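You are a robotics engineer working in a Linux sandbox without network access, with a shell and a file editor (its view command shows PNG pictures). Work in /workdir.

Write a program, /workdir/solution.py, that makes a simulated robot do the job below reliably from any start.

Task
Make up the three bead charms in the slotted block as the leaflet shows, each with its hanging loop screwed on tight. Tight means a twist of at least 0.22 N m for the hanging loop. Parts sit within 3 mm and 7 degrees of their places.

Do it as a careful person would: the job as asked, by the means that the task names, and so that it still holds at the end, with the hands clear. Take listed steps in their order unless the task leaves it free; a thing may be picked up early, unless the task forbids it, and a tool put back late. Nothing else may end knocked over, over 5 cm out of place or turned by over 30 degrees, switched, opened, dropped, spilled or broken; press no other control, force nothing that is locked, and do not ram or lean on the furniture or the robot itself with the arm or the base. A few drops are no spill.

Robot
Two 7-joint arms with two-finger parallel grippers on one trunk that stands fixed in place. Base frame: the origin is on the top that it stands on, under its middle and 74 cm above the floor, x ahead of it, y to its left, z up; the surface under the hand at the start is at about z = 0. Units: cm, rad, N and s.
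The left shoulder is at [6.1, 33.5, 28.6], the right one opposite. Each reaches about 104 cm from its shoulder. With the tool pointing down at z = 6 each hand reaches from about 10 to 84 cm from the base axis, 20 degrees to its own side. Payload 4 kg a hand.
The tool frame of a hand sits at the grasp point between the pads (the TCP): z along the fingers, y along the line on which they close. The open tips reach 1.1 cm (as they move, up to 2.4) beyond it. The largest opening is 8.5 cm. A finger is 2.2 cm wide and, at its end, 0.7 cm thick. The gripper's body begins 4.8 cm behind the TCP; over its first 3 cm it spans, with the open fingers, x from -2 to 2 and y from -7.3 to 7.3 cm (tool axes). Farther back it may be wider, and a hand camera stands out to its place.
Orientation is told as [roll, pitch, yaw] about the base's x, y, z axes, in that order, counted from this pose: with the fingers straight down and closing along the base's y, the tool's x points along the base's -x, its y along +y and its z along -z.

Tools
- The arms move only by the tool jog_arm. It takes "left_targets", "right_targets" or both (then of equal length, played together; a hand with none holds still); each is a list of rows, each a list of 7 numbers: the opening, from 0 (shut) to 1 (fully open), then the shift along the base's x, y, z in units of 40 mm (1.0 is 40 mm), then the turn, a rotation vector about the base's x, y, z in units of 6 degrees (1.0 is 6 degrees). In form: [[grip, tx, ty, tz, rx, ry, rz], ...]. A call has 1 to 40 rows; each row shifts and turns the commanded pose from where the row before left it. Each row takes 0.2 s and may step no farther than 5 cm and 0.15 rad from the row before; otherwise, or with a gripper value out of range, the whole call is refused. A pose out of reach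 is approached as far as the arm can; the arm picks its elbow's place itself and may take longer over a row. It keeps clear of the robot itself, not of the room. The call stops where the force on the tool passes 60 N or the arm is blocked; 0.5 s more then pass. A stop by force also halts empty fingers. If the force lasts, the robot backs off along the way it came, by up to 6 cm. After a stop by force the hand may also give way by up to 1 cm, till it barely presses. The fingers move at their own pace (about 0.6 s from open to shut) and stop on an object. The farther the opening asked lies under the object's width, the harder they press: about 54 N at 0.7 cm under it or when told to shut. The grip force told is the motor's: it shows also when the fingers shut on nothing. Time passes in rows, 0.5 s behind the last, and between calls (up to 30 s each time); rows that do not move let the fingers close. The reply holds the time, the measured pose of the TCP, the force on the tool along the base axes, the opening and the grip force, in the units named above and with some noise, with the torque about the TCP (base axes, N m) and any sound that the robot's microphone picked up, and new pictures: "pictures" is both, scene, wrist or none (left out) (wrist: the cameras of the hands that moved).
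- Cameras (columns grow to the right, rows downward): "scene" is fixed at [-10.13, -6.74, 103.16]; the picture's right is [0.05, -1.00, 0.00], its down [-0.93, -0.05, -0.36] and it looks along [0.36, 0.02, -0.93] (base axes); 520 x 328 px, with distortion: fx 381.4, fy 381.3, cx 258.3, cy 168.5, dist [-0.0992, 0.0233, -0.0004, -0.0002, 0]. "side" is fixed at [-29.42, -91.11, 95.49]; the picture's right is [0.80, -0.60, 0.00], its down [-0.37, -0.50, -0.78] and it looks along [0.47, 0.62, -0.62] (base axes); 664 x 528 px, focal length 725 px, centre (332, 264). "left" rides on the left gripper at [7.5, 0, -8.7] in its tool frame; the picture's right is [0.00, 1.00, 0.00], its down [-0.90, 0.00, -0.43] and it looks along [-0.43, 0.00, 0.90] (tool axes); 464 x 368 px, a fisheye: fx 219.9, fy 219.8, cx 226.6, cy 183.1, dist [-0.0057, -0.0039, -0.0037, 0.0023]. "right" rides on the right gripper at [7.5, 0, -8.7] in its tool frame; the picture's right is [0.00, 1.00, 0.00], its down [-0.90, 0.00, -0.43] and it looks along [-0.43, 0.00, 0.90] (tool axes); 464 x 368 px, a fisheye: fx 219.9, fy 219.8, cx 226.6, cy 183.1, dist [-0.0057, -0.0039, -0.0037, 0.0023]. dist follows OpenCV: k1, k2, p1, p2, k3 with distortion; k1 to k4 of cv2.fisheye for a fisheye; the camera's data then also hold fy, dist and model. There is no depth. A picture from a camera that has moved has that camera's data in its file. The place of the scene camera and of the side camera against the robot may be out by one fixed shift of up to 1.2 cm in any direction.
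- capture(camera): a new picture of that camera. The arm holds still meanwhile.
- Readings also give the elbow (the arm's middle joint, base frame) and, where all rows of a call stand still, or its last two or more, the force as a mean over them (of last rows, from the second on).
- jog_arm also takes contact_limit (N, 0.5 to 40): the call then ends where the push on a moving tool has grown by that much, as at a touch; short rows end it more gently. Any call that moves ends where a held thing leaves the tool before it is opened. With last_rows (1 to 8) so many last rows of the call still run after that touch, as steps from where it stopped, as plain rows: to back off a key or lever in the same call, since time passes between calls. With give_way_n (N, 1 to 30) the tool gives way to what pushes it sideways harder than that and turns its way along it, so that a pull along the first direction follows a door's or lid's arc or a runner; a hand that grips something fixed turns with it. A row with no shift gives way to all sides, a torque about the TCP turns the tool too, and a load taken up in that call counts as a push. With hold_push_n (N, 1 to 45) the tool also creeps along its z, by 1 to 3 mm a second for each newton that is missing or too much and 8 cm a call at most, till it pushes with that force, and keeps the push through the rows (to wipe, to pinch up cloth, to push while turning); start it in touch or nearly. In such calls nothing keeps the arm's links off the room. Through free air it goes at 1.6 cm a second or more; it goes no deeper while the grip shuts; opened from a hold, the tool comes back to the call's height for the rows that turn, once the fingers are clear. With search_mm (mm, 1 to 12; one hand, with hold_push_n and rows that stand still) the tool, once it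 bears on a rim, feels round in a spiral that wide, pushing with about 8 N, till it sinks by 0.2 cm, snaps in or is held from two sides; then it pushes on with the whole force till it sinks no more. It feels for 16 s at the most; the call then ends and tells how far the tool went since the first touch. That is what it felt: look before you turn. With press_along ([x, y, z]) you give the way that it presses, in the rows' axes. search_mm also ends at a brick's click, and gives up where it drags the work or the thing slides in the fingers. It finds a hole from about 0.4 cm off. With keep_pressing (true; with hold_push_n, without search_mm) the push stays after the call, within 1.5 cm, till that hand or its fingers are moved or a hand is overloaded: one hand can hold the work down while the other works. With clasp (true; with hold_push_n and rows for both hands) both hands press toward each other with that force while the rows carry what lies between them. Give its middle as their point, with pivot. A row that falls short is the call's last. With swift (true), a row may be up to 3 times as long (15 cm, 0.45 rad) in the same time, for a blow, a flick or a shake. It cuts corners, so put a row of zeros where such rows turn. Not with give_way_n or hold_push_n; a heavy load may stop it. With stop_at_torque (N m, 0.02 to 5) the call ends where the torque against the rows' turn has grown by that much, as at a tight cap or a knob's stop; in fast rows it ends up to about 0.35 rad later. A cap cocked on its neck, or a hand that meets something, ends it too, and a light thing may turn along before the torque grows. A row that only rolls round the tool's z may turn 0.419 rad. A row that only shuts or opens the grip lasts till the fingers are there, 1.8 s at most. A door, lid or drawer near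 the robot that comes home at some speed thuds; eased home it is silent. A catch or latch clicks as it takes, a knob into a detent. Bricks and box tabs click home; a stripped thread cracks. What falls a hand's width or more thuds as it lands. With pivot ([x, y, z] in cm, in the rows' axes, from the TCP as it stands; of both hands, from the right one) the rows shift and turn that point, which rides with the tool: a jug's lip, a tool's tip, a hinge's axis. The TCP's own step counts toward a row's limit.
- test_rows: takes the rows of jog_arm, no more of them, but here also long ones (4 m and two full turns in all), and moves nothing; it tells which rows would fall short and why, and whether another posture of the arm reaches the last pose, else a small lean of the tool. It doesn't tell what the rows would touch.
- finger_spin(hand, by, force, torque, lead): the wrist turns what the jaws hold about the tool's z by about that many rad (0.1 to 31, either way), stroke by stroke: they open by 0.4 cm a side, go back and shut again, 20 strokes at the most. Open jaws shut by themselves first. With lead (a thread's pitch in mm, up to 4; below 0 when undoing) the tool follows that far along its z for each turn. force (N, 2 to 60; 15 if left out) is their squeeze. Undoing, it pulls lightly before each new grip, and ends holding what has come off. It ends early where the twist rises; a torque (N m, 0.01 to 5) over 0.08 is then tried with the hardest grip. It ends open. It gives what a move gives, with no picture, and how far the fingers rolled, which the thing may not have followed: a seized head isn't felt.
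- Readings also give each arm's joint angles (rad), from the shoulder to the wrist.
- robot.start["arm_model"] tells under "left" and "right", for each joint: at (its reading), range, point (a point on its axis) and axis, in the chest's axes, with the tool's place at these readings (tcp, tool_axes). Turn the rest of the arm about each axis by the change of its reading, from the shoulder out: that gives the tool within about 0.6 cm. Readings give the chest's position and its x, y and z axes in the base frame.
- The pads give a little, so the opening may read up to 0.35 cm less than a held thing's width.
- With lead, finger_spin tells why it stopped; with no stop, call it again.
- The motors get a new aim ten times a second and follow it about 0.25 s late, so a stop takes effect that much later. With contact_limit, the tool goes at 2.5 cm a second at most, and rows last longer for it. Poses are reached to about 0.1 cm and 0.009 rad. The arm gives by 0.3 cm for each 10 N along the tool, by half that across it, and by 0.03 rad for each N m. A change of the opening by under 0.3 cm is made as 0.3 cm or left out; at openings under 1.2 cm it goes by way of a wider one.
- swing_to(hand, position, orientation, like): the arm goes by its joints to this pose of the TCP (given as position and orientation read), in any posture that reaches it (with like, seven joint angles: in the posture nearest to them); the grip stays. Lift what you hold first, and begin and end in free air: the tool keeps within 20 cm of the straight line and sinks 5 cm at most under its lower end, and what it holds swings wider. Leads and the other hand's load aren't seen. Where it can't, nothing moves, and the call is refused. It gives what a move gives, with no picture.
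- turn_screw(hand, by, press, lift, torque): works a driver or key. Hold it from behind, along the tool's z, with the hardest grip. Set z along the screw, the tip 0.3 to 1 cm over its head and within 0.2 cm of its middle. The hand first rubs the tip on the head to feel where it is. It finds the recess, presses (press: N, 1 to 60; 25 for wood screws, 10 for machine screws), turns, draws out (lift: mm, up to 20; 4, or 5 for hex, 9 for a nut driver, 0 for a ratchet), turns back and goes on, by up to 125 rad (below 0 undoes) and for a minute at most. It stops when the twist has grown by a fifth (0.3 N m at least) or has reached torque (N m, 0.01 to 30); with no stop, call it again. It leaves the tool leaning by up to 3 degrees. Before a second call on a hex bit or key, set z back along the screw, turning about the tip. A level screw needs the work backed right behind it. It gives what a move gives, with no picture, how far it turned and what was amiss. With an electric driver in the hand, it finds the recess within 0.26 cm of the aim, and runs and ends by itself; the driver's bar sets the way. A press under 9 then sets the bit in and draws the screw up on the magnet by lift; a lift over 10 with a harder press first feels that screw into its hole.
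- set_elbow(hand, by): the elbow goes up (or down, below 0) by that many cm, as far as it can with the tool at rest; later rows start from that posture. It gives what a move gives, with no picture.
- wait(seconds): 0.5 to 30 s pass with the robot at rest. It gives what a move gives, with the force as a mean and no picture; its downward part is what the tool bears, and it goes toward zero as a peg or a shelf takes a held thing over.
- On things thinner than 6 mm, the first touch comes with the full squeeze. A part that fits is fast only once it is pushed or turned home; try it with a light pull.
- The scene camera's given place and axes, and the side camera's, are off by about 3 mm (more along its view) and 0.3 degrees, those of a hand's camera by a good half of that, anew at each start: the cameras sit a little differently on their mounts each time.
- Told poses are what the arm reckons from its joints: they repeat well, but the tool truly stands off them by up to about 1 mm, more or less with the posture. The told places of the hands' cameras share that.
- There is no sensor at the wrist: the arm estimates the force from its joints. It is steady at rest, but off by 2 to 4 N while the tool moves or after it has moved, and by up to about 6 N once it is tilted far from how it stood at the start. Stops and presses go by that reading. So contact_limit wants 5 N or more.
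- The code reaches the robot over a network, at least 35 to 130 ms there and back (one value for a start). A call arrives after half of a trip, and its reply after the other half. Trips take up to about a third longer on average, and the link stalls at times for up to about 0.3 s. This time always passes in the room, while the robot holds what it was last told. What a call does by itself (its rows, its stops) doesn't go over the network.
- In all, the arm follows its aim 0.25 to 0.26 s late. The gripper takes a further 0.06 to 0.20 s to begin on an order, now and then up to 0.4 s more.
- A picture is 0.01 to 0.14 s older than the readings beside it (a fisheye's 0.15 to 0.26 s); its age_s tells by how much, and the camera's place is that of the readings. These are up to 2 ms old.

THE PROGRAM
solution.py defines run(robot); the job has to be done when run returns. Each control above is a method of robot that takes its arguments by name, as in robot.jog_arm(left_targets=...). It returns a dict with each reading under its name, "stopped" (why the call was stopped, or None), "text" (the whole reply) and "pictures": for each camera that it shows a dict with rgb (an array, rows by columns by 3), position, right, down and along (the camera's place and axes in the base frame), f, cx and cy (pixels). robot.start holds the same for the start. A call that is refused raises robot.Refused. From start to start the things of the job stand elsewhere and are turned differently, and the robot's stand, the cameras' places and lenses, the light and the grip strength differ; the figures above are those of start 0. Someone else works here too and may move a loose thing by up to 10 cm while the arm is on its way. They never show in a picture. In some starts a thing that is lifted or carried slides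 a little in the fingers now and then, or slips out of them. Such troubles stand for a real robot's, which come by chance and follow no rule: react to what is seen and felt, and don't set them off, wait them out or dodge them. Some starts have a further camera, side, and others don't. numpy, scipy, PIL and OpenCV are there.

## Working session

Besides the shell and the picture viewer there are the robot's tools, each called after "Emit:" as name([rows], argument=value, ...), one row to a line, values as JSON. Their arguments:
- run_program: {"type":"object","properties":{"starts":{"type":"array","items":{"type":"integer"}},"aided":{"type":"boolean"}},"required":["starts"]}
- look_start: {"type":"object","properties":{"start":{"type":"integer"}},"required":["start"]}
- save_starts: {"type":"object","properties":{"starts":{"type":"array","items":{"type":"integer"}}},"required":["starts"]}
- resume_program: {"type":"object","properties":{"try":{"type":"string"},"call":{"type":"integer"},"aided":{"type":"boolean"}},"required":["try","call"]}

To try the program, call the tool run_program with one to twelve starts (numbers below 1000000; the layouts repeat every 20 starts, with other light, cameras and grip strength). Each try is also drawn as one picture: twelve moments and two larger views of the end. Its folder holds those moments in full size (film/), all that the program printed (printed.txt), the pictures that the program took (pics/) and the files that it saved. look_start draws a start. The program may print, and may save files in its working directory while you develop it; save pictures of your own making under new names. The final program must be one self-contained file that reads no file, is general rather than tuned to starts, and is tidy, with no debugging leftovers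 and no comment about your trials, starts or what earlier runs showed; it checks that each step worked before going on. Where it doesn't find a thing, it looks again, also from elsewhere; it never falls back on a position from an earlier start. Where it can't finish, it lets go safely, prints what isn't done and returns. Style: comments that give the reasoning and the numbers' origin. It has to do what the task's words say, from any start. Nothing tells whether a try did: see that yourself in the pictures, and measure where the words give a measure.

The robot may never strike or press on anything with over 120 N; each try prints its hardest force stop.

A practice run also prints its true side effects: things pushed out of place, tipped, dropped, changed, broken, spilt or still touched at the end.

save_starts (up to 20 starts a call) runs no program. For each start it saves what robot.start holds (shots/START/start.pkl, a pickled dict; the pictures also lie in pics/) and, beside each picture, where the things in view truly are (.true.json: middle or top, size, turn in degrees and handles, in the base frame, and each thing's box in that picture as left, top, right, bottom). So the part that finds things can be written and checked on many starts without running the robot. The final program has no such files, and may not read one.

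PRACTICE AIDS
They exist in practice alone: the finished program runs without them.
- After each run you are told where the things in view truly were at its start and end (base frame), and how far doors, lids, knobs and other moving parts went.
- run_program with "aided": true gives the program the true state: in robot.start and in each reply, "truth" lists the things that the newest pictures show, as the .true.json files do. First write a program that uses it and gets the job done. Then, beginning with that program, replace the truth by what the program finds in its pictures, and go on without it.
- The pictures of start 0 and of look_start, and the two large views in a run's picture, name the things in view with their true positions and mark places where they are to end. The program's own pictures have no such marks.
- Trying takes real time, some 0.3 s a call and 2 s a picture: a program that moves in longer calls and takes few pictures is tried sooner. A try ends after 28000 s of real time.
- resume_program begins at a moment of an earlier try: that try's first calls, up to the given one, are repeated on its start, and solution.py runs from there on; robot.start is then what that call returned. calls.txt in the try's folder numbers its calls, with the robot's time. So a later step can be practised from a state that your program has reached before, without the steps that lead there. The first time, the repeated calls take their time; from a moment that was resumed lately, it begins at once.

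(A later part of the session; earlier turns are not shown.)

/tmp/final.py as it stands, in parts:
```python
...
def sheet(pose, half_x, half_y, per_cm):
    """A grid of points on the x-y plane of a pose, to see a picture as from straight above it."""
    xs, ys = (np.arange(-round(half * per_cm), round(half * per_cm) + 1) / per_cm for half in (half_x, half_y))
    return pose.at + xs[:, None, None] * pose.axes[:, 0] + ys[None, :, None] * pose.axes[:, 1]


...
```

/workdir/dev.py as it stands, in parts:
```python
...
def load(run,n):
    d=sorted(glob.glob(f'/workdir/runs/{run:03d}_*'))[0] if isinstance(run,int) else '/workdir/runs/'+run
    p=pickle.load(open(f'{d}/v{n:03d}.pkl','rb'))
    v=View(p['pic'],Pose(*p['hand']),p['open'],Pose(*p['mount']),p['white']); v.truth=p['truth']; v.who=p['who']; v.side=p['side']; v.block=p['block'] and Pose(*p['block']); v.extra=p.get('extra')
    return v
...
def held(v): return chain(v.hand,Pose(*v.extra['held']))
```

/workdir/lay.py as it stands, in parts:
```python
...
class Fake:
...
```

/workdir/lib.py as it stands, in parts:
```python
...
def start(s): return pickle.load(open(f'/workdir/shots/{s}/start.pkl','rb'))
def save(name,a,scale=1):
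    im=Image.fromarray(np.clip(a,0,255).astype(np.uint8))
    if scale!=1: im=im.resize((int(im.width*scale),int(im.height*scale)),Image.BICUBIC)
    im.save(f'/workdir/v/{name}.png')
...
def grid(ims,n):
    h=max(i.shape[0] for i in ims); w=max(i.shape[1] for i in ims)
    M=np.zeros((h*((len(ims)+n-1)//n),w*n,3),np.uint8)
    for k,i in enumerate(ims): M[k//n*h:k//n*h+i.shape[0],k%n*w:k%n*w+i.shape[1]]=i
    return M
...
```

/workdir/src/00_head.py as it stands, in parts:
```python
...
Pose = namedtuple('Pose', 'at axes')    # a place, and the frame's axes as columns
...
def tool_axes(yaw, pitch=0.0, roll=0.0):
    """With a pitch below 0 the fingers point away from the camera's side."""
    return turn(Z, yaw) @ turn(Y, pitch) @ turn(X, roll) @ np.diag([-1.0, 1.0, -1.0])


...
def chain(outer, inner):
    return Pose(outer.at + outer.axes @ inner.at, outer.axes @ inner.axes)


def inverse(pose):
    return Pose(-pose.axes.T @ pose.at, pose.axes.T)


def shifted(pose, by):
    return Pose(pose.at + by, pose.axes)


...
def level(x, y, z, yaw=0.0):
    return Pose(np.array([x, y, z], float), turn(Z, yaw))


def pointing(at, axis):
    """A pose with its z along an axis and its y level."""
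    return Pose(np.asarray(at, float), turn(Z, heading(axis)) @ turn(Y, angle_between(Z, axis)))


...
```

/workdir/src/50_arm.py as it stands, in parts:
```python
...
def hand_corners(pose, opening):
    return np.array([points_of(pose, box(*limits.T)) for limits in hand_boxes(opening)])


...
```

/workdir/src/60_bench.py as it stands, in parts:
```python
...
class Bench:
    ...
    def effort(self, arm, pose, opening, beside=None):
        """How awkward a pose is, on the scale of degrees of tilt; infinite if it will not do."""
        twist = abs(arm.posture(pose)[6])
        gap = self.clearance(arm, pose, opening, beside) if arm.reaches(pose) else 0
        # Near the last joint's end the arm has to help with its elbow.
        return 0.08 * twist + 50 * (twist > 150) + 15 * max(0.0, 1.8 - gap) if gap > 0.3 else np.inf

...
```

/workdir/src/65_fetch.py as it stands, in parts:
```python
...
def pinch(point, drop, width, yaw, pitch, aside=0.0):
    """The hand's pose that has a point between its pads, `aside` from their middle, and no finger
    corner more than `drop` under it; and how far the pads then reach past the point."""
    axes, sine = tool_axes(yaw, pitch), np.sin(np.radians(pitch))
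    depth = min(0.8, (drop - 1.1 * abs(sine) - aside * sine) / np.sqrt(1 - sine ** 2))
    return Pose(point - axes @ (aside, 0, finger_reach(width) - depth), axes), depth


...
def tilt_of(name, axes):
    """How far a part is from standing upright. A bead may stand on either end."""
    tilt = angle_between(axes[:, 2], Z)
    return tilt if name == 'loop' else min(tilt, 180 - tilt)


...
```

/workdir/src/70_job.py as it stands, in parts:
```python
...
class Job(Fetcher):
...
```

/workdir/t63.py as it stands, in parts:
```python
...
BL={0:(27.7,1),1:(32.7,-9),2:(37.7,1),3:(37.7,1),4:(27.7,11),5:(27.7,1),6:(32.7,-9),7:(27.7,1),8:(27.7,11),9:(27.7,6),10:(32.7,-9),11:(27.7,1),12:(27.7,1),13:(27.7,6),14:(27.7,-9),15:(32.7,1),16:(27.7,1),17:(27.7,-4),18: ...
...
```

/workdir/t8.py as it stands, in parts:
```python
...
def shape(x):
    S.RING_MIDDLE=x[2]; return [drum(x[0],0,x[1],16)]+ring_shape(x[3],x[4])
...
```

```bash
cd /workdir; cat lay.py t63.py t62.py ends.py t59.py; ls runs | tail -5; ls runs/034* | head -30; ls shots; python3 - <<'E'
import json
d=json.load(open('shots/0/pics/'+sorted(__import__('os').listdir('shots/0/pics'))[0].split('.')[0]+'.true.json')) if False else None
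E
ls shots/0 shots/0/pics
```

```text
from dev import *
import json
def layout(s):
    T={}
    for f in sorted(glob.glob(f'/workdir/shots/{s}/pics/*.true.json')):
        for t in json.load(open(f))['things']: T[(t['name'],*t['centre'])]=t
    return list(T.values())
class Fake:
    def __init__(self,s): self.start=lib.start(s)
    class Refused(Exception): pass
if __name__=='__main__':
    for s in range(20):
        T=layout(s); st=lib.start(s)
        B=[t for t in T if 'bar' in t['name']]
        print(s,np.round(st['chest position'],1),[(*t['centre'][:2],t['yaw']) for t in B],[tuple(t['centre'][:2]) for t in T if 'loop' in t['name']],{t['name'] for t in T}-{'charm bar','dark wooden bead','confetti bead','spacer disc','hanging loop'})
import glob,json
from dev import *
from PIL import Image
from t62 import pic
BL={0:(27.7,1),1:(32.7,-9),2:(37.7,1),3:(37.7,1),4:(27.7,11),5:(27.7,1),6:(32.7,-9),7:(27.7,1),8:(27.7,11),9:(27.7,6),10:(32.7,-9),11:(27.7,1),12:(27.7,1),13:(27.7,6),14:(27.7,-9),15:(32.7,1),16:(27.7,1),17:(27.7,-4),18:(27.7,1),19:(32.7,6)}
if __name__=='__main__':
  ims=[]; K=4
  for s in range(20):
    d=f'032_start{20+s}' if s<12 else f'033_start{20+s}'
    b=np.array([*BL[s],0]); cells=sheet(level(b[0]+14,b[1]-20,0),14,45,K)
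    acc=np.zeros((*cells.shape[:2],3)); best=np.full(cells.shape[:2],-9.)
    for f in sorted(glob.glob(f'runs/{d}/pics/*_right.png')+glob.glob(f'runs/{d}/pics/*_left.png')):
        n=f.split('/')[-1].split('_')[0]; j=json.load(open(f[:-3]+'json'))
        if j['position'][0]>b[0]+6 or n=='000': continue
        v=pic(d,n); ray=cells-v.camera.at; dist=np.linalg.norm(ray,axis=-1)
        cos=ray@v.camera.axes[:,2]/dist
        ok=v.sample(cv2.erode(v.clear,np.ones((25,25))),cells)*(cos>0.5)
        w=np.where(ok>0.99,-ray[...,2]/dist/dist**.3,-9); m=w>best
        acc[m]=v.sample(v.rgb,cells)[m]; best=np.maximum(best,w)
    im=np.ascontiguousarray(gain(u8(acc),1.4)[::-1,::-1])
    for x in (10,15): cv2.line(im,(0,(28-x)*K),(999,(28-x)*K),(0,255,0),1)
    for y in (6,-46): cv2.line(im,((25-y)*K,0),((25-y)*K,999),(255,0,0),1)
    for y in range(-60,25,10): cv2.putText(im,str(y),((25-y)*K-12,108),0,.33,(255,255,255),1); cv2.line(im,((25-y)*K,90),((25-y)*K,97),(255,255,255),1)
    cv2.putText(im,str(s),(4,14),0,.5,(255,255,0),2); ims.append(im)
  save('a',grid(ims,4))
import glob,json,sys
from dev import *
from PIL import Image
def pic(d,n):
    f=glob.glob(f'runs/{d}/pics/{n}_*.png')[0]; j=json.load(open(f[:-3]+'json')); j['rgb']=np.array(Image.open(f).convert('RGB'))
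    cam=Pose(np.array(j['position']),Rotation.from_matrix(np.array([j[k] for k in('right','down','along')]).T).as_matrix())
    return View(j,chain(cam,inverse(NOM)),3.6,NOM,(1,1,1))
if __name__=='__main__':
    ims=[]
    for n in (605,645,651,656,687,712,722,751):
        v=pic('034_start8011',n); cells=sheet(level(47,-38,0),16,16,10)
        im=np.ascontiguousarray(gain(u8(v.sample(v.rgb,cells)),1.4)[::-1,::-1])
        for x in range(35,63,5): cv2.line(im,(0,(63-x)*10),(321,(63-x)*10),(0,255,0) if x%10==0 else (0,120,0),1)
        for y in range(-50,-22,5): cv2.line(im,((-22-y)*10,0),((-22-y)*10,321),(0,255,0) if y%10==0 else (0,120,0),1)
        cv2.putText(im,str(n),(4,14),0,.5,(255,255,0),1); ims.append(im)
    save('a',grid(ims,4))
# first and last film frame of each try of a run, overlaid: what has moved shows in colour
import sys,glob,numpy as np,cv2
from PIL import Image
from lib import save,grid
ims=[]
for d in [d for r in sys.argv[1:] for d in sorted(glob.glob(f'runs/{r}*'))]:
    f=sorted(glob.glob(d+'/film/*'));
    fr=[np.array(Image.open(x).convert('L')) for x in f]
    same=[a for a in fr if a.shape==fr[0].shape][:12]
    a,b=same[0],same[-1]; im=np.dstack([a,b,b]); im=cv2.resize(im,(400,int(400*a.shape[0]/a.shape[1])),interpolation=cv2.INTER_AREA)
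    cv2.putText(im,d[5:],(4,14),0,.5,(255,255,0),1); ims.append(im)
save('a',grid(ims,4))
import glob,sys,json,numpy as np,cv2
from PIL import Image
from lib import save,grid,gain
ims=[]
for d in sorted(glob.glob(f'runs/{sys.argv[1]}*')):
    f=sorted(glob.glob(d+'/pics/*_left.png'),key=lambda p:int(p.split('/')[-1].split('_')[0]))
    a=np.array(Image.open(f[-1]).convert('RGB'))[20:330,40:420]
    a=gain(a,110/np.median(a)); a=np.ascontiguousarray(a); cv2.putText(a,d[9:],(4,16),0,.55,(255,255,0),1); ims.append(a)
save('b',grid(ims,4))
034_start640019
034_start7010
034_start73018
034_start8011
034_start91014
runs/034_start1004:
calls.txt
film
film.png
pics
printed.txt
solution.py

runs/034_start2005:
calls.txt
film
film.png
pics
printed.txt
solution.py

runs/034_start3006:
calls.txt
film
film.png
pics
printed.txt
solution.py

runs/034_start4007:
calls.txt
film
film.png
pics
printed.txt
0
1
10
11
12
13
14
15
16
17
18
19
2
3
4
5
6
7
8
9
shots/0:
pics
start.pkl

shots/0/pics:
000_left.json
000_left.png
000_left.true.json
000_right.json
000_right.png
000_right.true.json
000_scene.json
000_scene.png
000_scene.true.json
000_side.json
000_side.png
000_side.true.json
```

```bash
cd /workdir; cat runs/034_start8011/printed.txt | tail -30; sed -n 640,755p runs/034_start8011/calls.txt | cut -c1-200 | head -130; cat src/90_dev.py
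```

```text
Charm 3, orange: it has to be put down upright and within reach.
Charm 3, orange: it has to be put down upright and within reach.
All three charms are made up, with their loops screwed on tight.
640 1202.1 s jog_arm
641 1203.3 s jog_arm
642 1204.9 s jog_arm
643 1208.4 s jog_arm
644 1209.6 s jog_arm
645 1210.4 s jog_arm
646 1211.2 s jog_arm
647 1211.9 s jog_arm
648 1213.1 s jog_arm
649 1214.3 s jog_arm
650 1219.3 s jog_arm
651 1221.5 s swing_to
652 1226.9 s swing_to
653 1229.1 s swing_to
654 1233.7 s jog_arm
655 1234.7 s jog_arm
656 1234.8 s capture
657 1237.3 s jog_arm
658 1241.4 s swing_to
659 1247.8 s jog_arm
660 1252.3 s jog_arm
661 1253.5 s jog_arm
662 1254.7 s jog_arm
663 1255.9 s jog_arm
664 1258.5 s jog_arm
665 1259.5 s jog_arm
666 1259.5 s capture
667 1260.9 s jog_arm
668 1265.1 s jog_arm
669 1266.1 s jog_arm
670 1266.4 s capture
671 1268.0 s jog_arm
672 1269.5 s jog_arm
673 1272.0 s swing_to
674 1272.9 s swing_to
675 1279.1 s swing_to
676 1285.5 s jog_arm
677 1286.2 s jog_arm
678 1287.0 s jog_arm
679 1287.9 s jog_arm
680 1291.3 s jog_arm
681 1292.6 s jog_arm
682 1293.4 s jog_arm
683 1294.2 s jog_arm
684 1294.9 s jog_arm
685 1295.7 s jog_arm
686 1296.7 s jog_arm
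687 1297.9 s jog_arm
688 1299.5 s jog_arm
689 1305.8 s swing_to
690 1310.2 s swing_to
691 1311.2 s swing_to
692 1313.2 s jog_arm
693 1314.2 s jog_arm
694 1314.3 s capture
695 1315.1 s jog_arm
696 1315.9 s jog_arm
697 1316.7 s jog_arm
698 1317.5 s jog_arm
699 1321.1 s jog_arm
700 1322.7 s jog_arm
701 1323.6 s jog_arm
702 1324.8 s jog_arm
703 1325.8 s jog_arm
704 1325.9 s capture
705 1326.9 s jog_arm
706 1331.2 s swing_to
707 1339.2 s swing_to
708 1341.8 s jog_arm
709 1342.8 s jog_arm
710 1342.9 s capture
711 1344.0 s jog_arm
712 1358.4 s swing_to
713 1364.6 s jog_arm
714 1365.6 s jog_arm
715 1365.6 s capture
716 1367.3 s jog_arm
717 1376.0 s swing_to
718 1380.8 s jog_arm
719 1381.8 s jog_arm
720 1381.9 s capture
721 1385.1 s jog_arm
722 1386.5 s jog_arm
723 1388.7 s jog_arm
724 1389.5 s jog_arm
725 1390.3 s jog_arm
726 1391.1 s jog_arm
727 1394.3 s jog_arm
728 1395.2 s jog_arm
729 1396.0 s jog_arm
730 1396.8 s jog_arm
731 1397.6 s jog_arm
732 1398.5 s jog_arm
733 1399.7 s jog_arm
734 1401.1 s jog_arm
735 1402.4 s jog_arm
736 1404.9 s swing_to
737 1406.7 s jog_arm
738 1407.5 s jog_arm
739 1408.3 s jog_arm
740 1409.1 s jog_arm
741 1409.9 s jog_arm
742 1413.5 s jog_arm
743 1414.7 s jog_arm
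744 1415.7 s jog_arm
745 1415.8 s capture
746 1416.5 s jog_arm
747 1417.5 s jog_arm
748 1417.6 s capture
749 1419.0 s jog_arm
750 1420.2 s jog_arm
751 1421.4 s jog_arm
752 1423.4 s jog_arm
753 1424.4 s jog_arm
754 1425.3 s jog_arm
755 1426.2 s jog_arm


import pickle, sys, time, traceback
np.set_printoptions(suppress=True, precision=2, linewidth=200)
LOG=open('log.txt','w'); NV=[0]; T0=time.time(); NOW=[0]; TRUTH=[None]; EVENTS=[]; LIMIT=[5000]
def _f(a):
    if isinstance(a,Pose): return f'<{a.at.round(2)} z{a.axes[:,2].round(2).tolist()} h{heading(a.axes[:,1])-90:.0f}>'
    if isinstance(a,(float,np.floating)): return f'{a:.2f}'
    return str(a)
def note(*a): print(f'[{NOW[0]:.0f}s v{NV[0]-1}]',*map(_f,a),file=LOG,flush=True)
def where(n=3): return '/'.join([f.name for f in traceback.extract_stack()[:-2] if f.name not in('run','<module>','_run_code','_run_module_as_main','add_part','<genexpr>','wrapped','take','_run')][-n:])
def state(arm): return f'{arm.side[0]} {arm.pose.at.round(2)} {tool_angles(arm.pose.axes).round()} q{arm.joints.round().astype(int)} F{arm.force} o{arm.opening}'
_take=Arm.take
def take(self,reply):
    NOW[0]=reply.get('time_s',0); TRUTH[0]=reply.get('truth') or TRUTH[0]
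    if NOW[0]>LIMIT[0]: LIMIT[0]=1e9; raise RuntimeError('dev time cap')
    self.joints=np.degrees(reply[self.side+'_joint angles']); self.force=np.array(reply[self.side+'_ft_force'])
    try: return _take(self,reply)
    finally:
        extra=[l for l in reply.get('text','').split('\n') if l and not l.startswith(('time_s','left_','right_','chest','truth','left joints','right joints','stops so far'))]
        if extra and reply is not self.robot.start:
            text=' | '.join(extra).replace("the force on the tool changed by as much as was asked; the commanded pose now lies on the row's line, as far along as the tool got",'CONTACT')
            note('   !',where(3),state(self),text[:260])
            if 'CONTACT' not in text and 'torque' not in text: EVENTS.append(f'{NOW[0]:.0f}s {text[:70]}')
        track(self,reply)
def track(arm,reply):
    t=reply.get('truth')
    if not arm.held or not t: arm.tracked=None; return
    def local(x): return points_of(inverse(arm.pose),np.array(x['centre'],float))
    old=getattr(arm,'tracked',None)
    c=[x for x in t if not old or x['name']==old[0]]
    if old and 'loop' in old[0]: c=[x for x in c if np.linalg.norm(local(x))<5]
    if not c: return
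    x=min(c,key=lambda x:np.linalg.norm(local(x)-(old[1] if old else (0,0,1.8))))
    d=local(x)
    if not old:
        if np.linalg.norm(d-(0,0,1.8))<4.5: arm.tracked=(x['name'],d)
    elif np.linalg.norm(d-old[1])>0.25:
        note('   SLID',x['name'],d-old[1],'tilt',x['tilt'],'yaw',x['yaw'],'at',x['centre'],state(arm)); arm.tracked=(x['name'],d) if np.linalg.norm(d)<6 else None
Arm.take=take
class Spy:
    def __init__(self,robot): self._r=robot
    def __getattr__(self,k): return getattr(self._r,k)
    def capture(self,**k):
        r=self._r.capture(**k); self.last=r; TRUTH[0]=r.get('truth'); return r
    def swing_to(self,**k):
        try: return self._r.swing_to(**k)
        except self._r.Refused as e: note('   SWING REFUSED',np.round(k['position'],1),np.degrees(k['orientation']).round(),str(e)[:200]); EVENTS.append('swing refused'); raise
    def jog_arm(self,**k):
        try: return self._r.jog_arm(**k)
        except self._r.Refused as e: note('   JOG REFUSED',where(),str(e)[:200]); EVENTS.append('jog refused'); raise
_look=Arm.look
def look(self):
    v=_look(self); p=self.robot.last['pictures'][self.side]; v.truth=TRUTH[0]; v.n=NV[0]; NV[0]+=1
    who=where(4).split('/')
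    pickle.dump(dict(pic={k:p[k] for k in('rgb','f','fy','cx','cy','dist')},hand=tuple(v.hand),open=self.opening,mount=tuple(self.mount),white=self.white,truth=v.truth,side=self.side,who=who,block=self.block and tuple(self.block),extra=dict(held=self.held and tuple(self.held))),open(f'v{v.n:03d}.pkl','wb'))
    note('look','/'.join(who),state(self))
    return v
Arm.look=look
def _init(self,*a):
    Exception.__init__(self,*a); note('!!!',type(self).__name__,where(3),*a); EVENTS.append(f'{NOW[0]:.0f}s {type(self).__name__} {STEP[0]}: {a[0]}')
Setback.__init__=Trouble.__init__=_init; STEP=['']
KIND={'bar':'bar','dark':'dark','spacer':'spacer','loop':'loop'}
def nearest(name,at):
    t=[x for x in TRUTH[0] or [] if KIND.get(name,'confetti') in x['name']]
    return min(t,key=lambda x:np.linalg.norm(np.array(x['centre'])-at)) if t else None
def versus(name,pose):
    c=points_of(pose,(0,0,{'bar':5.5,'loop':0.7}.get(name,0))); t=nearest(name,c)
    return f"true-est {np.array(t['centre'])-c} tilt {t['tilt']} yaw {t['yaw']}" if t else ''
def spy(owner,name,after=None,before=None):
    f=owner[name] if isinstance(owner,dict) else getattr(owner,name)
    def wrapped(*a,**k):
        if before: before(*a,**k)
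        r=f(*a,**k)
        if after: after(r,*a,**k)
        return r
    owner.__setitem__(name,wrapped) if isinstance(owner,dict) else setattr(owner,name,wrapped)
G=globals()
def _step(job,slot,name): STEP[0]=f'{name}{slot+1}'; note('=====',STEP[0],f'{time.time()-T0:.0f}r')
spy(Job,'add_part',before=_step)
spy(Job,'find',lambda r,job,name: note('found',name,r.pose,versus(name,r.pose)))
spy(Job,'calibrate',lambda r,job,arm,b: note('calibrate',arm.side,r,arm.block))
spy(Job,'lift',lambda r,job,arm,*a: note('lifted',state(arm),'held',arm.held,versus(STEP[0][:-1],chain(arm.pose,arm.held))))
spy(Job,'check_hold',before=lambda job,arm,name: note('hold',versus(name,chain(arm.pose,arm.held))))
spy(G,'find_rod',lambda r,*a: np.any(r) and note('LEAN',r))
spy(Job,'let_go',lambda r,job,arm,*a: note('let go',state(arm)))
spy(Job,'choose_grip',lambda r,job,f,*a: note('grip',r and (tool_angles(r.hand.axes).round(),'open',r.opening,'room',round(float(finger_room(f.ground,r)),2),'floor',f.ground.floor,'w',r.hold.width)))
spy(Job,'hole_axis',lambda r,*a: note('   axis',*r))
spy(Job,'free_spot',lambda r,*a: note('free spot',r))
spy(Arm,'jaws',lambda r,arm,o: o==0 and note('   shut',where(2),r))
spy(Arm,'swing',lambda r,arm,p: (abs(arm.joints[2])>8) and note('   swung',state(arm)))
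spy(Arm,'drawn_in',lambda r,arm,p: note('   DRAWN IN',p.at))
spy(Job,'sweep_clear',lambda r,job,f,p: note('SWEPT',state(f.arm)))
spy(G,'adjust',lambda r,s,b,*a: 'follow' in where(2) and note('FOLLOW',len(s[0][1]),r[0].at-b.at,degrees_apart(r[0],b),r[2]))
spy(G,'fit_bar',lambda r,*a: note('   fit_bar',*r))
spy(G,'fit_loop',lambda r,*a: note('   fit_loop',*r))
spy(G,'fit_shape',lambda r,v,s,p,*a: 'fit_loop' not in where(4) and 'fit_bar' not in where(4) and note('   fit',where(1),*r,'moved',r[0].at-p.at))
spy(G,'find_hole',lambda r,v,top,*a: note('   hole',where(1),r[0]-top.at,r[1]))
spy(G,'change',lambda r,*a: note('   change',where(1),f'{r:.3f}'))
spy(G,'find_outline',lambda r,*a: note('   round',r[1]))
spy(G,'spot_brass',lambda r,*a: note('   brass',[p.at[:2].round(1).tolist() for p in r[0]],[p.at[:2].round(1).tolist() for p in r[1]]))
spy(G,'spot_beads',lambda r,*a: note('   beads',[(s.name,*s.at[:2].round().astype(int).tolist(),round(s.strength,1)) for s in r]))
def _roll(r,arm,d,*a,**k):
    t=[(x['name'][:4],x['centre'],x['yaw'],x['tilt']) for x in TRUTH[0] or [] if apart(x['centre'],arm.pose.at)<2 and ('loop' in x['name'] or 'bar' in x['name'])]
    note(f'   roll {d:.0f} {r:.1f} T{arm.twist}',state(arm),t)
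spy(Arm,'roll',_roll)
_run=run
def run(robot):
    try: _run(Spy(robot))
    except Exception: traceback.print_exc(file=LOG); LOG.flush(); print(traceback.format_exc()[-300:])
    print('sim',NOW[0],'real',round(time.time()-T0),'views',NV[0],len(EVENTS),[e[:70] for e in EVENTS[:5]])
```

```bash
cd /workdir; python3 t62.py; echo ok
```

```text
ok
```

View /workdir/v/a.png

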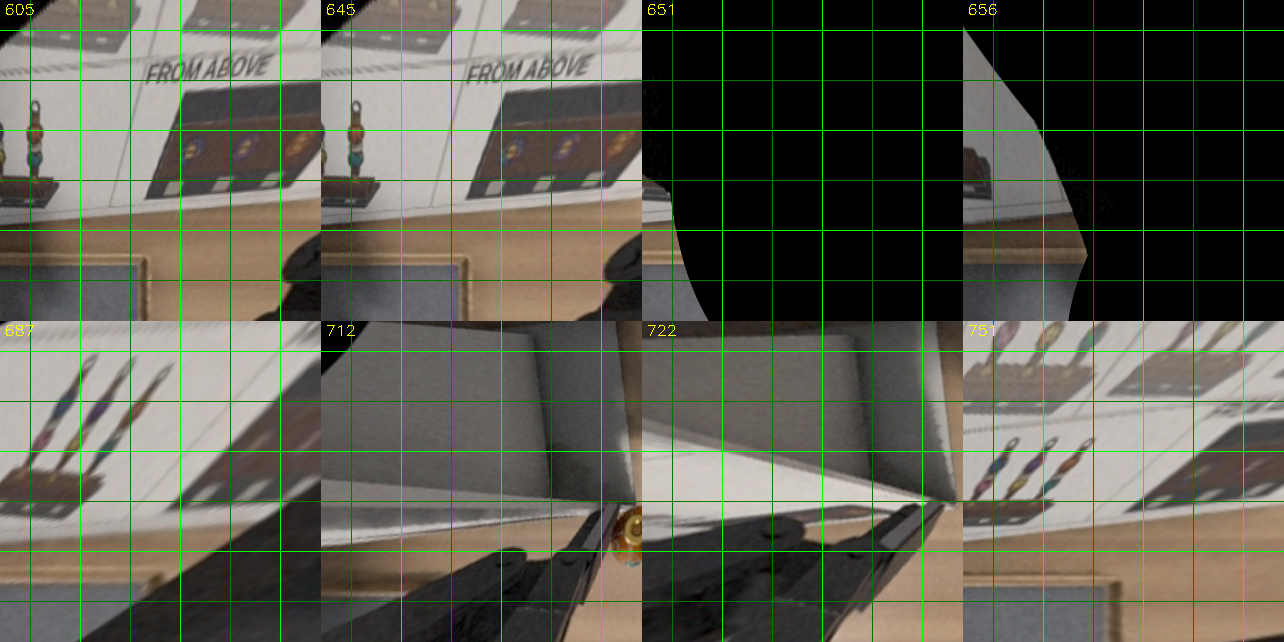

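```bash
cd /workdir; cat > t64.py <<'E'
from lay import *
import multiprocessing as mp
def room(self,pose,opening):
    x, y, z = (hand_corners(pose, opening) - self.block.at).T
    foot = np.array([11, 10, 10, 10, 10, 10])
    return min(np.max([0.87 * (foot + 0.57 * z - x), y - 6, -57 - y, z - 30], axis=0).min(), 36 - x.max())
Job.room=room
def one(a):
    bx,by,x,y=a
    j=Job(Fake(0)); j.block=j.left.block=j.right.block=level(bx,by,0); j.charms=[['bar','dark','pink','spacer','blue']]*3
    arm=j.right
    hand,_=pinch(np.array([0,0,0.7]),0.55,2.7,0,-21); held=chain(inverse(hand),pointing((0,0,0.7),-X)); best=[]
    for pitch in j.RESTS:
        tilt=tilt_of('pink',tool_axes(0,pitch)@held.axes)
        if tilt>16: continue
        for yaw in range(0,360,15):
            axes=tool_axes(yaw,pitch); h=Pose(np.array([x,by+y,0.7])-axes@held.at,axes)
            e=max(j.effort(arm,shifted(h,z*Z),3.7) for z in (0,10))
            best.append((e,yaw))
    e,yaw=min(best)
    return f'{e:3.0f}@{yaw:3d}' if e<1e9 else '   -   '
if __name__=='__main__':
  xs=(20,26,32,38,44,50,55); ys=(-46,-52,-58,-62,-66,-70)
  with mp.Pool(8) as p:
    for bx in (27.7,37.7):
      for by in (-9,1,11):
        r=p.map(one,[(bx,by,x,y) for y in ys for x in xs]); print('block',bx,by,'x',*[f'{x:7d}' for x in xs])
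        for i,y in enumerate(ys): print(f'            y{y}',*r[i*len(xs):(i+1)*len(xs)])
E
nproc; time python3 t64.py
```

```text
2
block 27.7 -9 x      20      26      32      38      44      50      55
            y-46  81@ 60  81@ 75  81@255    -       -       -       -   
            y-52  81@ 60  81@ 75  81@240  81@180    -       -       -   
            y-58  81@225  80@225  80@240  80@240    -       -       -   
            y-62  80@225  80@225  80@225  19@150  29@240  29@225  28@225
            y-66  80@  0  80@225  30@225  19@135  29@225  28@225  28@210
            y-70  30@  0  19@135  18@120  18@120  18@150  18@150  18@150
block 27.7 1 x      20      26      32      38      44      50      55
            y-46  81@210  80@210  80@210    -       -       -       -   
            y-52  81@195  80@195  81@255    -       -       -       -   
            y-58  81@180  81@ 75  81@255  80@255    -       -       -   
            y-62  81@ 60  81@ 75  81@240  80@255  30@255  29@255  29@240
            y-66  81@165  80@165  80@240  80@240  30@255  29@240  29@240
            y-70  81@  0  80@225  80@240  30@240  18@150  18@150  18@150
block 27.7 11 x      20      26      32      38      44      50      55
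            y-46  81@ 90  81@240  81@240    -       -       -       -   
            y-52  81@225  81@225  80@105    -       -       -       -   
            y-58  81@ 60  81@210  81@210  81@210    -       -       -   
            y-62  81@195  80@195  81@255  80@195  80@270  30@270  29@270
            y-66  81@ 60  81@ 75  80@ 90  81@255  80@255  30@255  29@255
            y-70  81@ 60  80@180  80@ 90  80@255  80@255  19@165  18@150
block 37.7 -9 x      20      26      32      38      44      50      55
            y-46  81@ 60  81@ 75  80@ 90  81@255  80@240    -       -   
            y-52  81@ 60  81@ 75  80@ 90  80@255  30@255    -       -   
            y-58  81@225  80@225  80@240  80@240  19@120  29@240    -   
            y-62  80@  0  80@225  80@225  19@150  18@135  29@225  28@225
            y-66  80@  0  80@225  30@225  18@120  18@135  18@150  28@210
            y-70  30@  0  19@135  18@120  18@120  18@150  18@135  18@135
block 37.7 1 x      20      26      32      38      44      50      55
            y-46  81@210  80@210  80@210  80@210  81@120    -       -   
            y-52  81@195  80@195  81@ 90  80@195  80@255    -       -   
            y-58  81@180  81@ 75  80@ 90  80@255  80@255  29@255    -   
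            y-62  81@ 60  81@ 75  80@ 90  80@255  30@255  19@165  29@240
            y-66  81@165  80@165  80@240  80@240  19@120  18@150  22@165
            y-70  81@  0  80@225  80@240  30@240  18@150  18@135  18@150
block 37.7 11 x      20      26      32      38      44      50      55
            y-46  81@ 90  81@240  81@240  81@120  81@225    -       -   
            y-52  81@225  81@225  80@105  81@285  80@210    -       -   
            y-58  81@ 60  81@210  81@210  81@105  80@270  80@255    -   
            y-62  81@195  80@195  81@ 90  80@195  80@270  30@270  29@270
            y-66  81@ 60  81@ 75  80@ 90  81@255  80@255  30@255  23@165
            y-70  81@ 60  80@180  80@ 90  80@255  80@255  19@135  18@150
real	0m5.639s
user	0m10.665s
sys	0m0.231s
```

View /workdir/shots/4/pics/000_side.png

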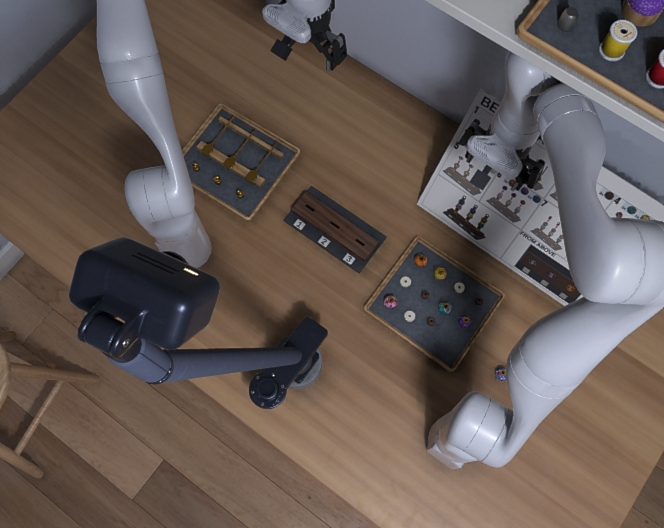

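```bash
cd /workdir; cat ed.py dev.py; cp -r src src_033; cat > t65.py <<'E'
# table edges relative to the block, from the scene and side pictures
from dev import *
from t63 import BL
import pickle
ims=[]
for s in (0,1,2,4,6,8,9,14,17,19):
    st=lib.start(s); b=np.array([*BL[s],0]); K=3
    cells=sheet(level(b[0]+5,b[1],0),38,90,K)
    for cam in ('side','scene'):
        if cam in st['pictures']: break
    p=st['pictures'][cam]; loc=(cells-np.array(p['position']))@np.array([p[k] for k in('right','down','along')]).T
    d=np.array(p.get('dist',[0]*5),float)
    uv,_=cv2.projectPoints(loc.reshape(-1,3),np.zeros(3),np.zeros(3),np.array([[p['f'],0,p['cx']],[0,p.get('fy',p['f']),p['cy']],[0,0,1.]]),d)
    uv=uv.reshape(*cells.shape[:2],2).astype(np.float32)
    im=np.ascontiguousarray(cv2.remap(p['rgb'],uv[...,0],uv[...,1],cv2.INTER_LINEAR)[::-1,::-1])
    for y,c in ((-57,(255,0,0)),(-66,(0,255,0)),(-76,(255,255,0)),(74,(255,255,0))): cv2.line(im,((90-y)*K,0),((90-y)*K,999),c,1)
    cv2.putText(im,f'{s} {cam}',(4,14),0,.5,(255,255,0),1); ims.append(im)
save('a',grid(ims,2))
E
python3 t65.py
```

```text
def sub(f,a,b,n=1):
    p='/workdir/src/'+f; s=open(p).read()
    assert s.count(a)>=1,('missing',f,a[:60]); assert n==0 or s.count(a)==n,('count',s.count(a),a[:60])
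    open(p,'w').write(s.replace(a,b))
def between(f,a,b,new):
    p='/workdir/src/'+f; s=open(p).read(); i=s.index(a); j=s.index(b,i) if b else len(s)
    open(p,'w').write(s[:i]+new+s[j:])
# offline access to the program's parts
import glob, pickle, sys, types, numpy as np, cv2
import lib
from lib import save, grid, gain, pk
S=types.ModuleType('S'); exec(compile(''.join(open(f).read() for f in sorted(glob.glob('/workdir/src/[0-8]*.py'))),'sol','exec'),S.__dict__)
globals().update({k:v for k,v in S.__dict__.items() if not k.startswith('__')})
NOM=Pose(np.array([7.5,0,-8.73]),np.array([[0,1,0],[-.9026,0,-.4305],[-.4305,0,.9026]]).T)
def old(p,mount=NOM,white=(1,1,1)):
    v=View(p,Pose(p['tcp'],p['R']),p.get('open',8.5),mount,white); v.truth=p.get('truth'); return v
def u8(a): return np.clip(a,0,255).astype(np.uint8)
def g3(a): return np.repeat(u8(a)[...,None],3,2)
def things(t,name): return [x for x in t or [] if name in x['name']]
def load(run,n):
    d=sorted(glob.glob(f'/workdir/runs/{run:03d}_*'))[0] if isinstance(run,int) else '/workdir/runs/'+run
    p=pickle.load(open(f'{d}/v{n:03d}.pkl','rb'))
    v=View(p['pic'],Pose(*p['hand']),p['open'],Pose(*p['mount']),p['white']); v.truth=p['truth']; v.who=p['who']; v.side=p['side']; v.block=p['block'] and Pose(*p['block']); v.extra=p.get('extra')
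    return v
def crop(v,at,r=40,s=4,g=1.5):
    u=np.round(v.project(np.array(at,float))).astype(int); a=np.pad(u8(v.rgb),((r,r),(r,r),(0,0)))
    u=np.clip(u,0,[463,367])
    return cv2.resize(gain(a[u[1]:u[1]+2*r,u[0]:u[0]+2*r],g),None,fx=s,fy=s,interpolation=cv2.INTER_CUBIC)
np.set_printoptions(suppress=True,precision=2,linewidth=200)
def views(run): return [load(run,int(f[-7:-4])) for f in sorted(glob.glob(f'/workdir/runs/{run}/v*.pkl'))]
def overlay(v,shape,pose,c=None,col=(0,255,0),r=40,s=4,mask=True,im=None):
    c=pose.at if c is None else c; u0=np.clip(np.round(v.project(c)).astype(int),0,[463,367])
    if im is None:
        im=crop(v,c,r,s)
        if mask:
            m=np.pad(v.clear,r)[u0[1]:u0[1]+2*r,u0[0]:u0[0]+2*r]; m=cv2.resize(m,None,fx=s,fy=s,interpolation=cv2.INTER_NEAREST)
            im[m<.5,2]=np.minimum(255,im[m<.5,2].astype(int)+50)
    for piece in shape:
        u=v.project(points_of(pose,piece))-(u0-r)
        cv2.polylines(im,[np.round((cv2.convexHull(u.astype(np.float32))+.5)*s-.5).astype(np.int32)],True,col,1)
    return im
def held(v): return chain(v.hand,Pose(*v.extra['held']))
```

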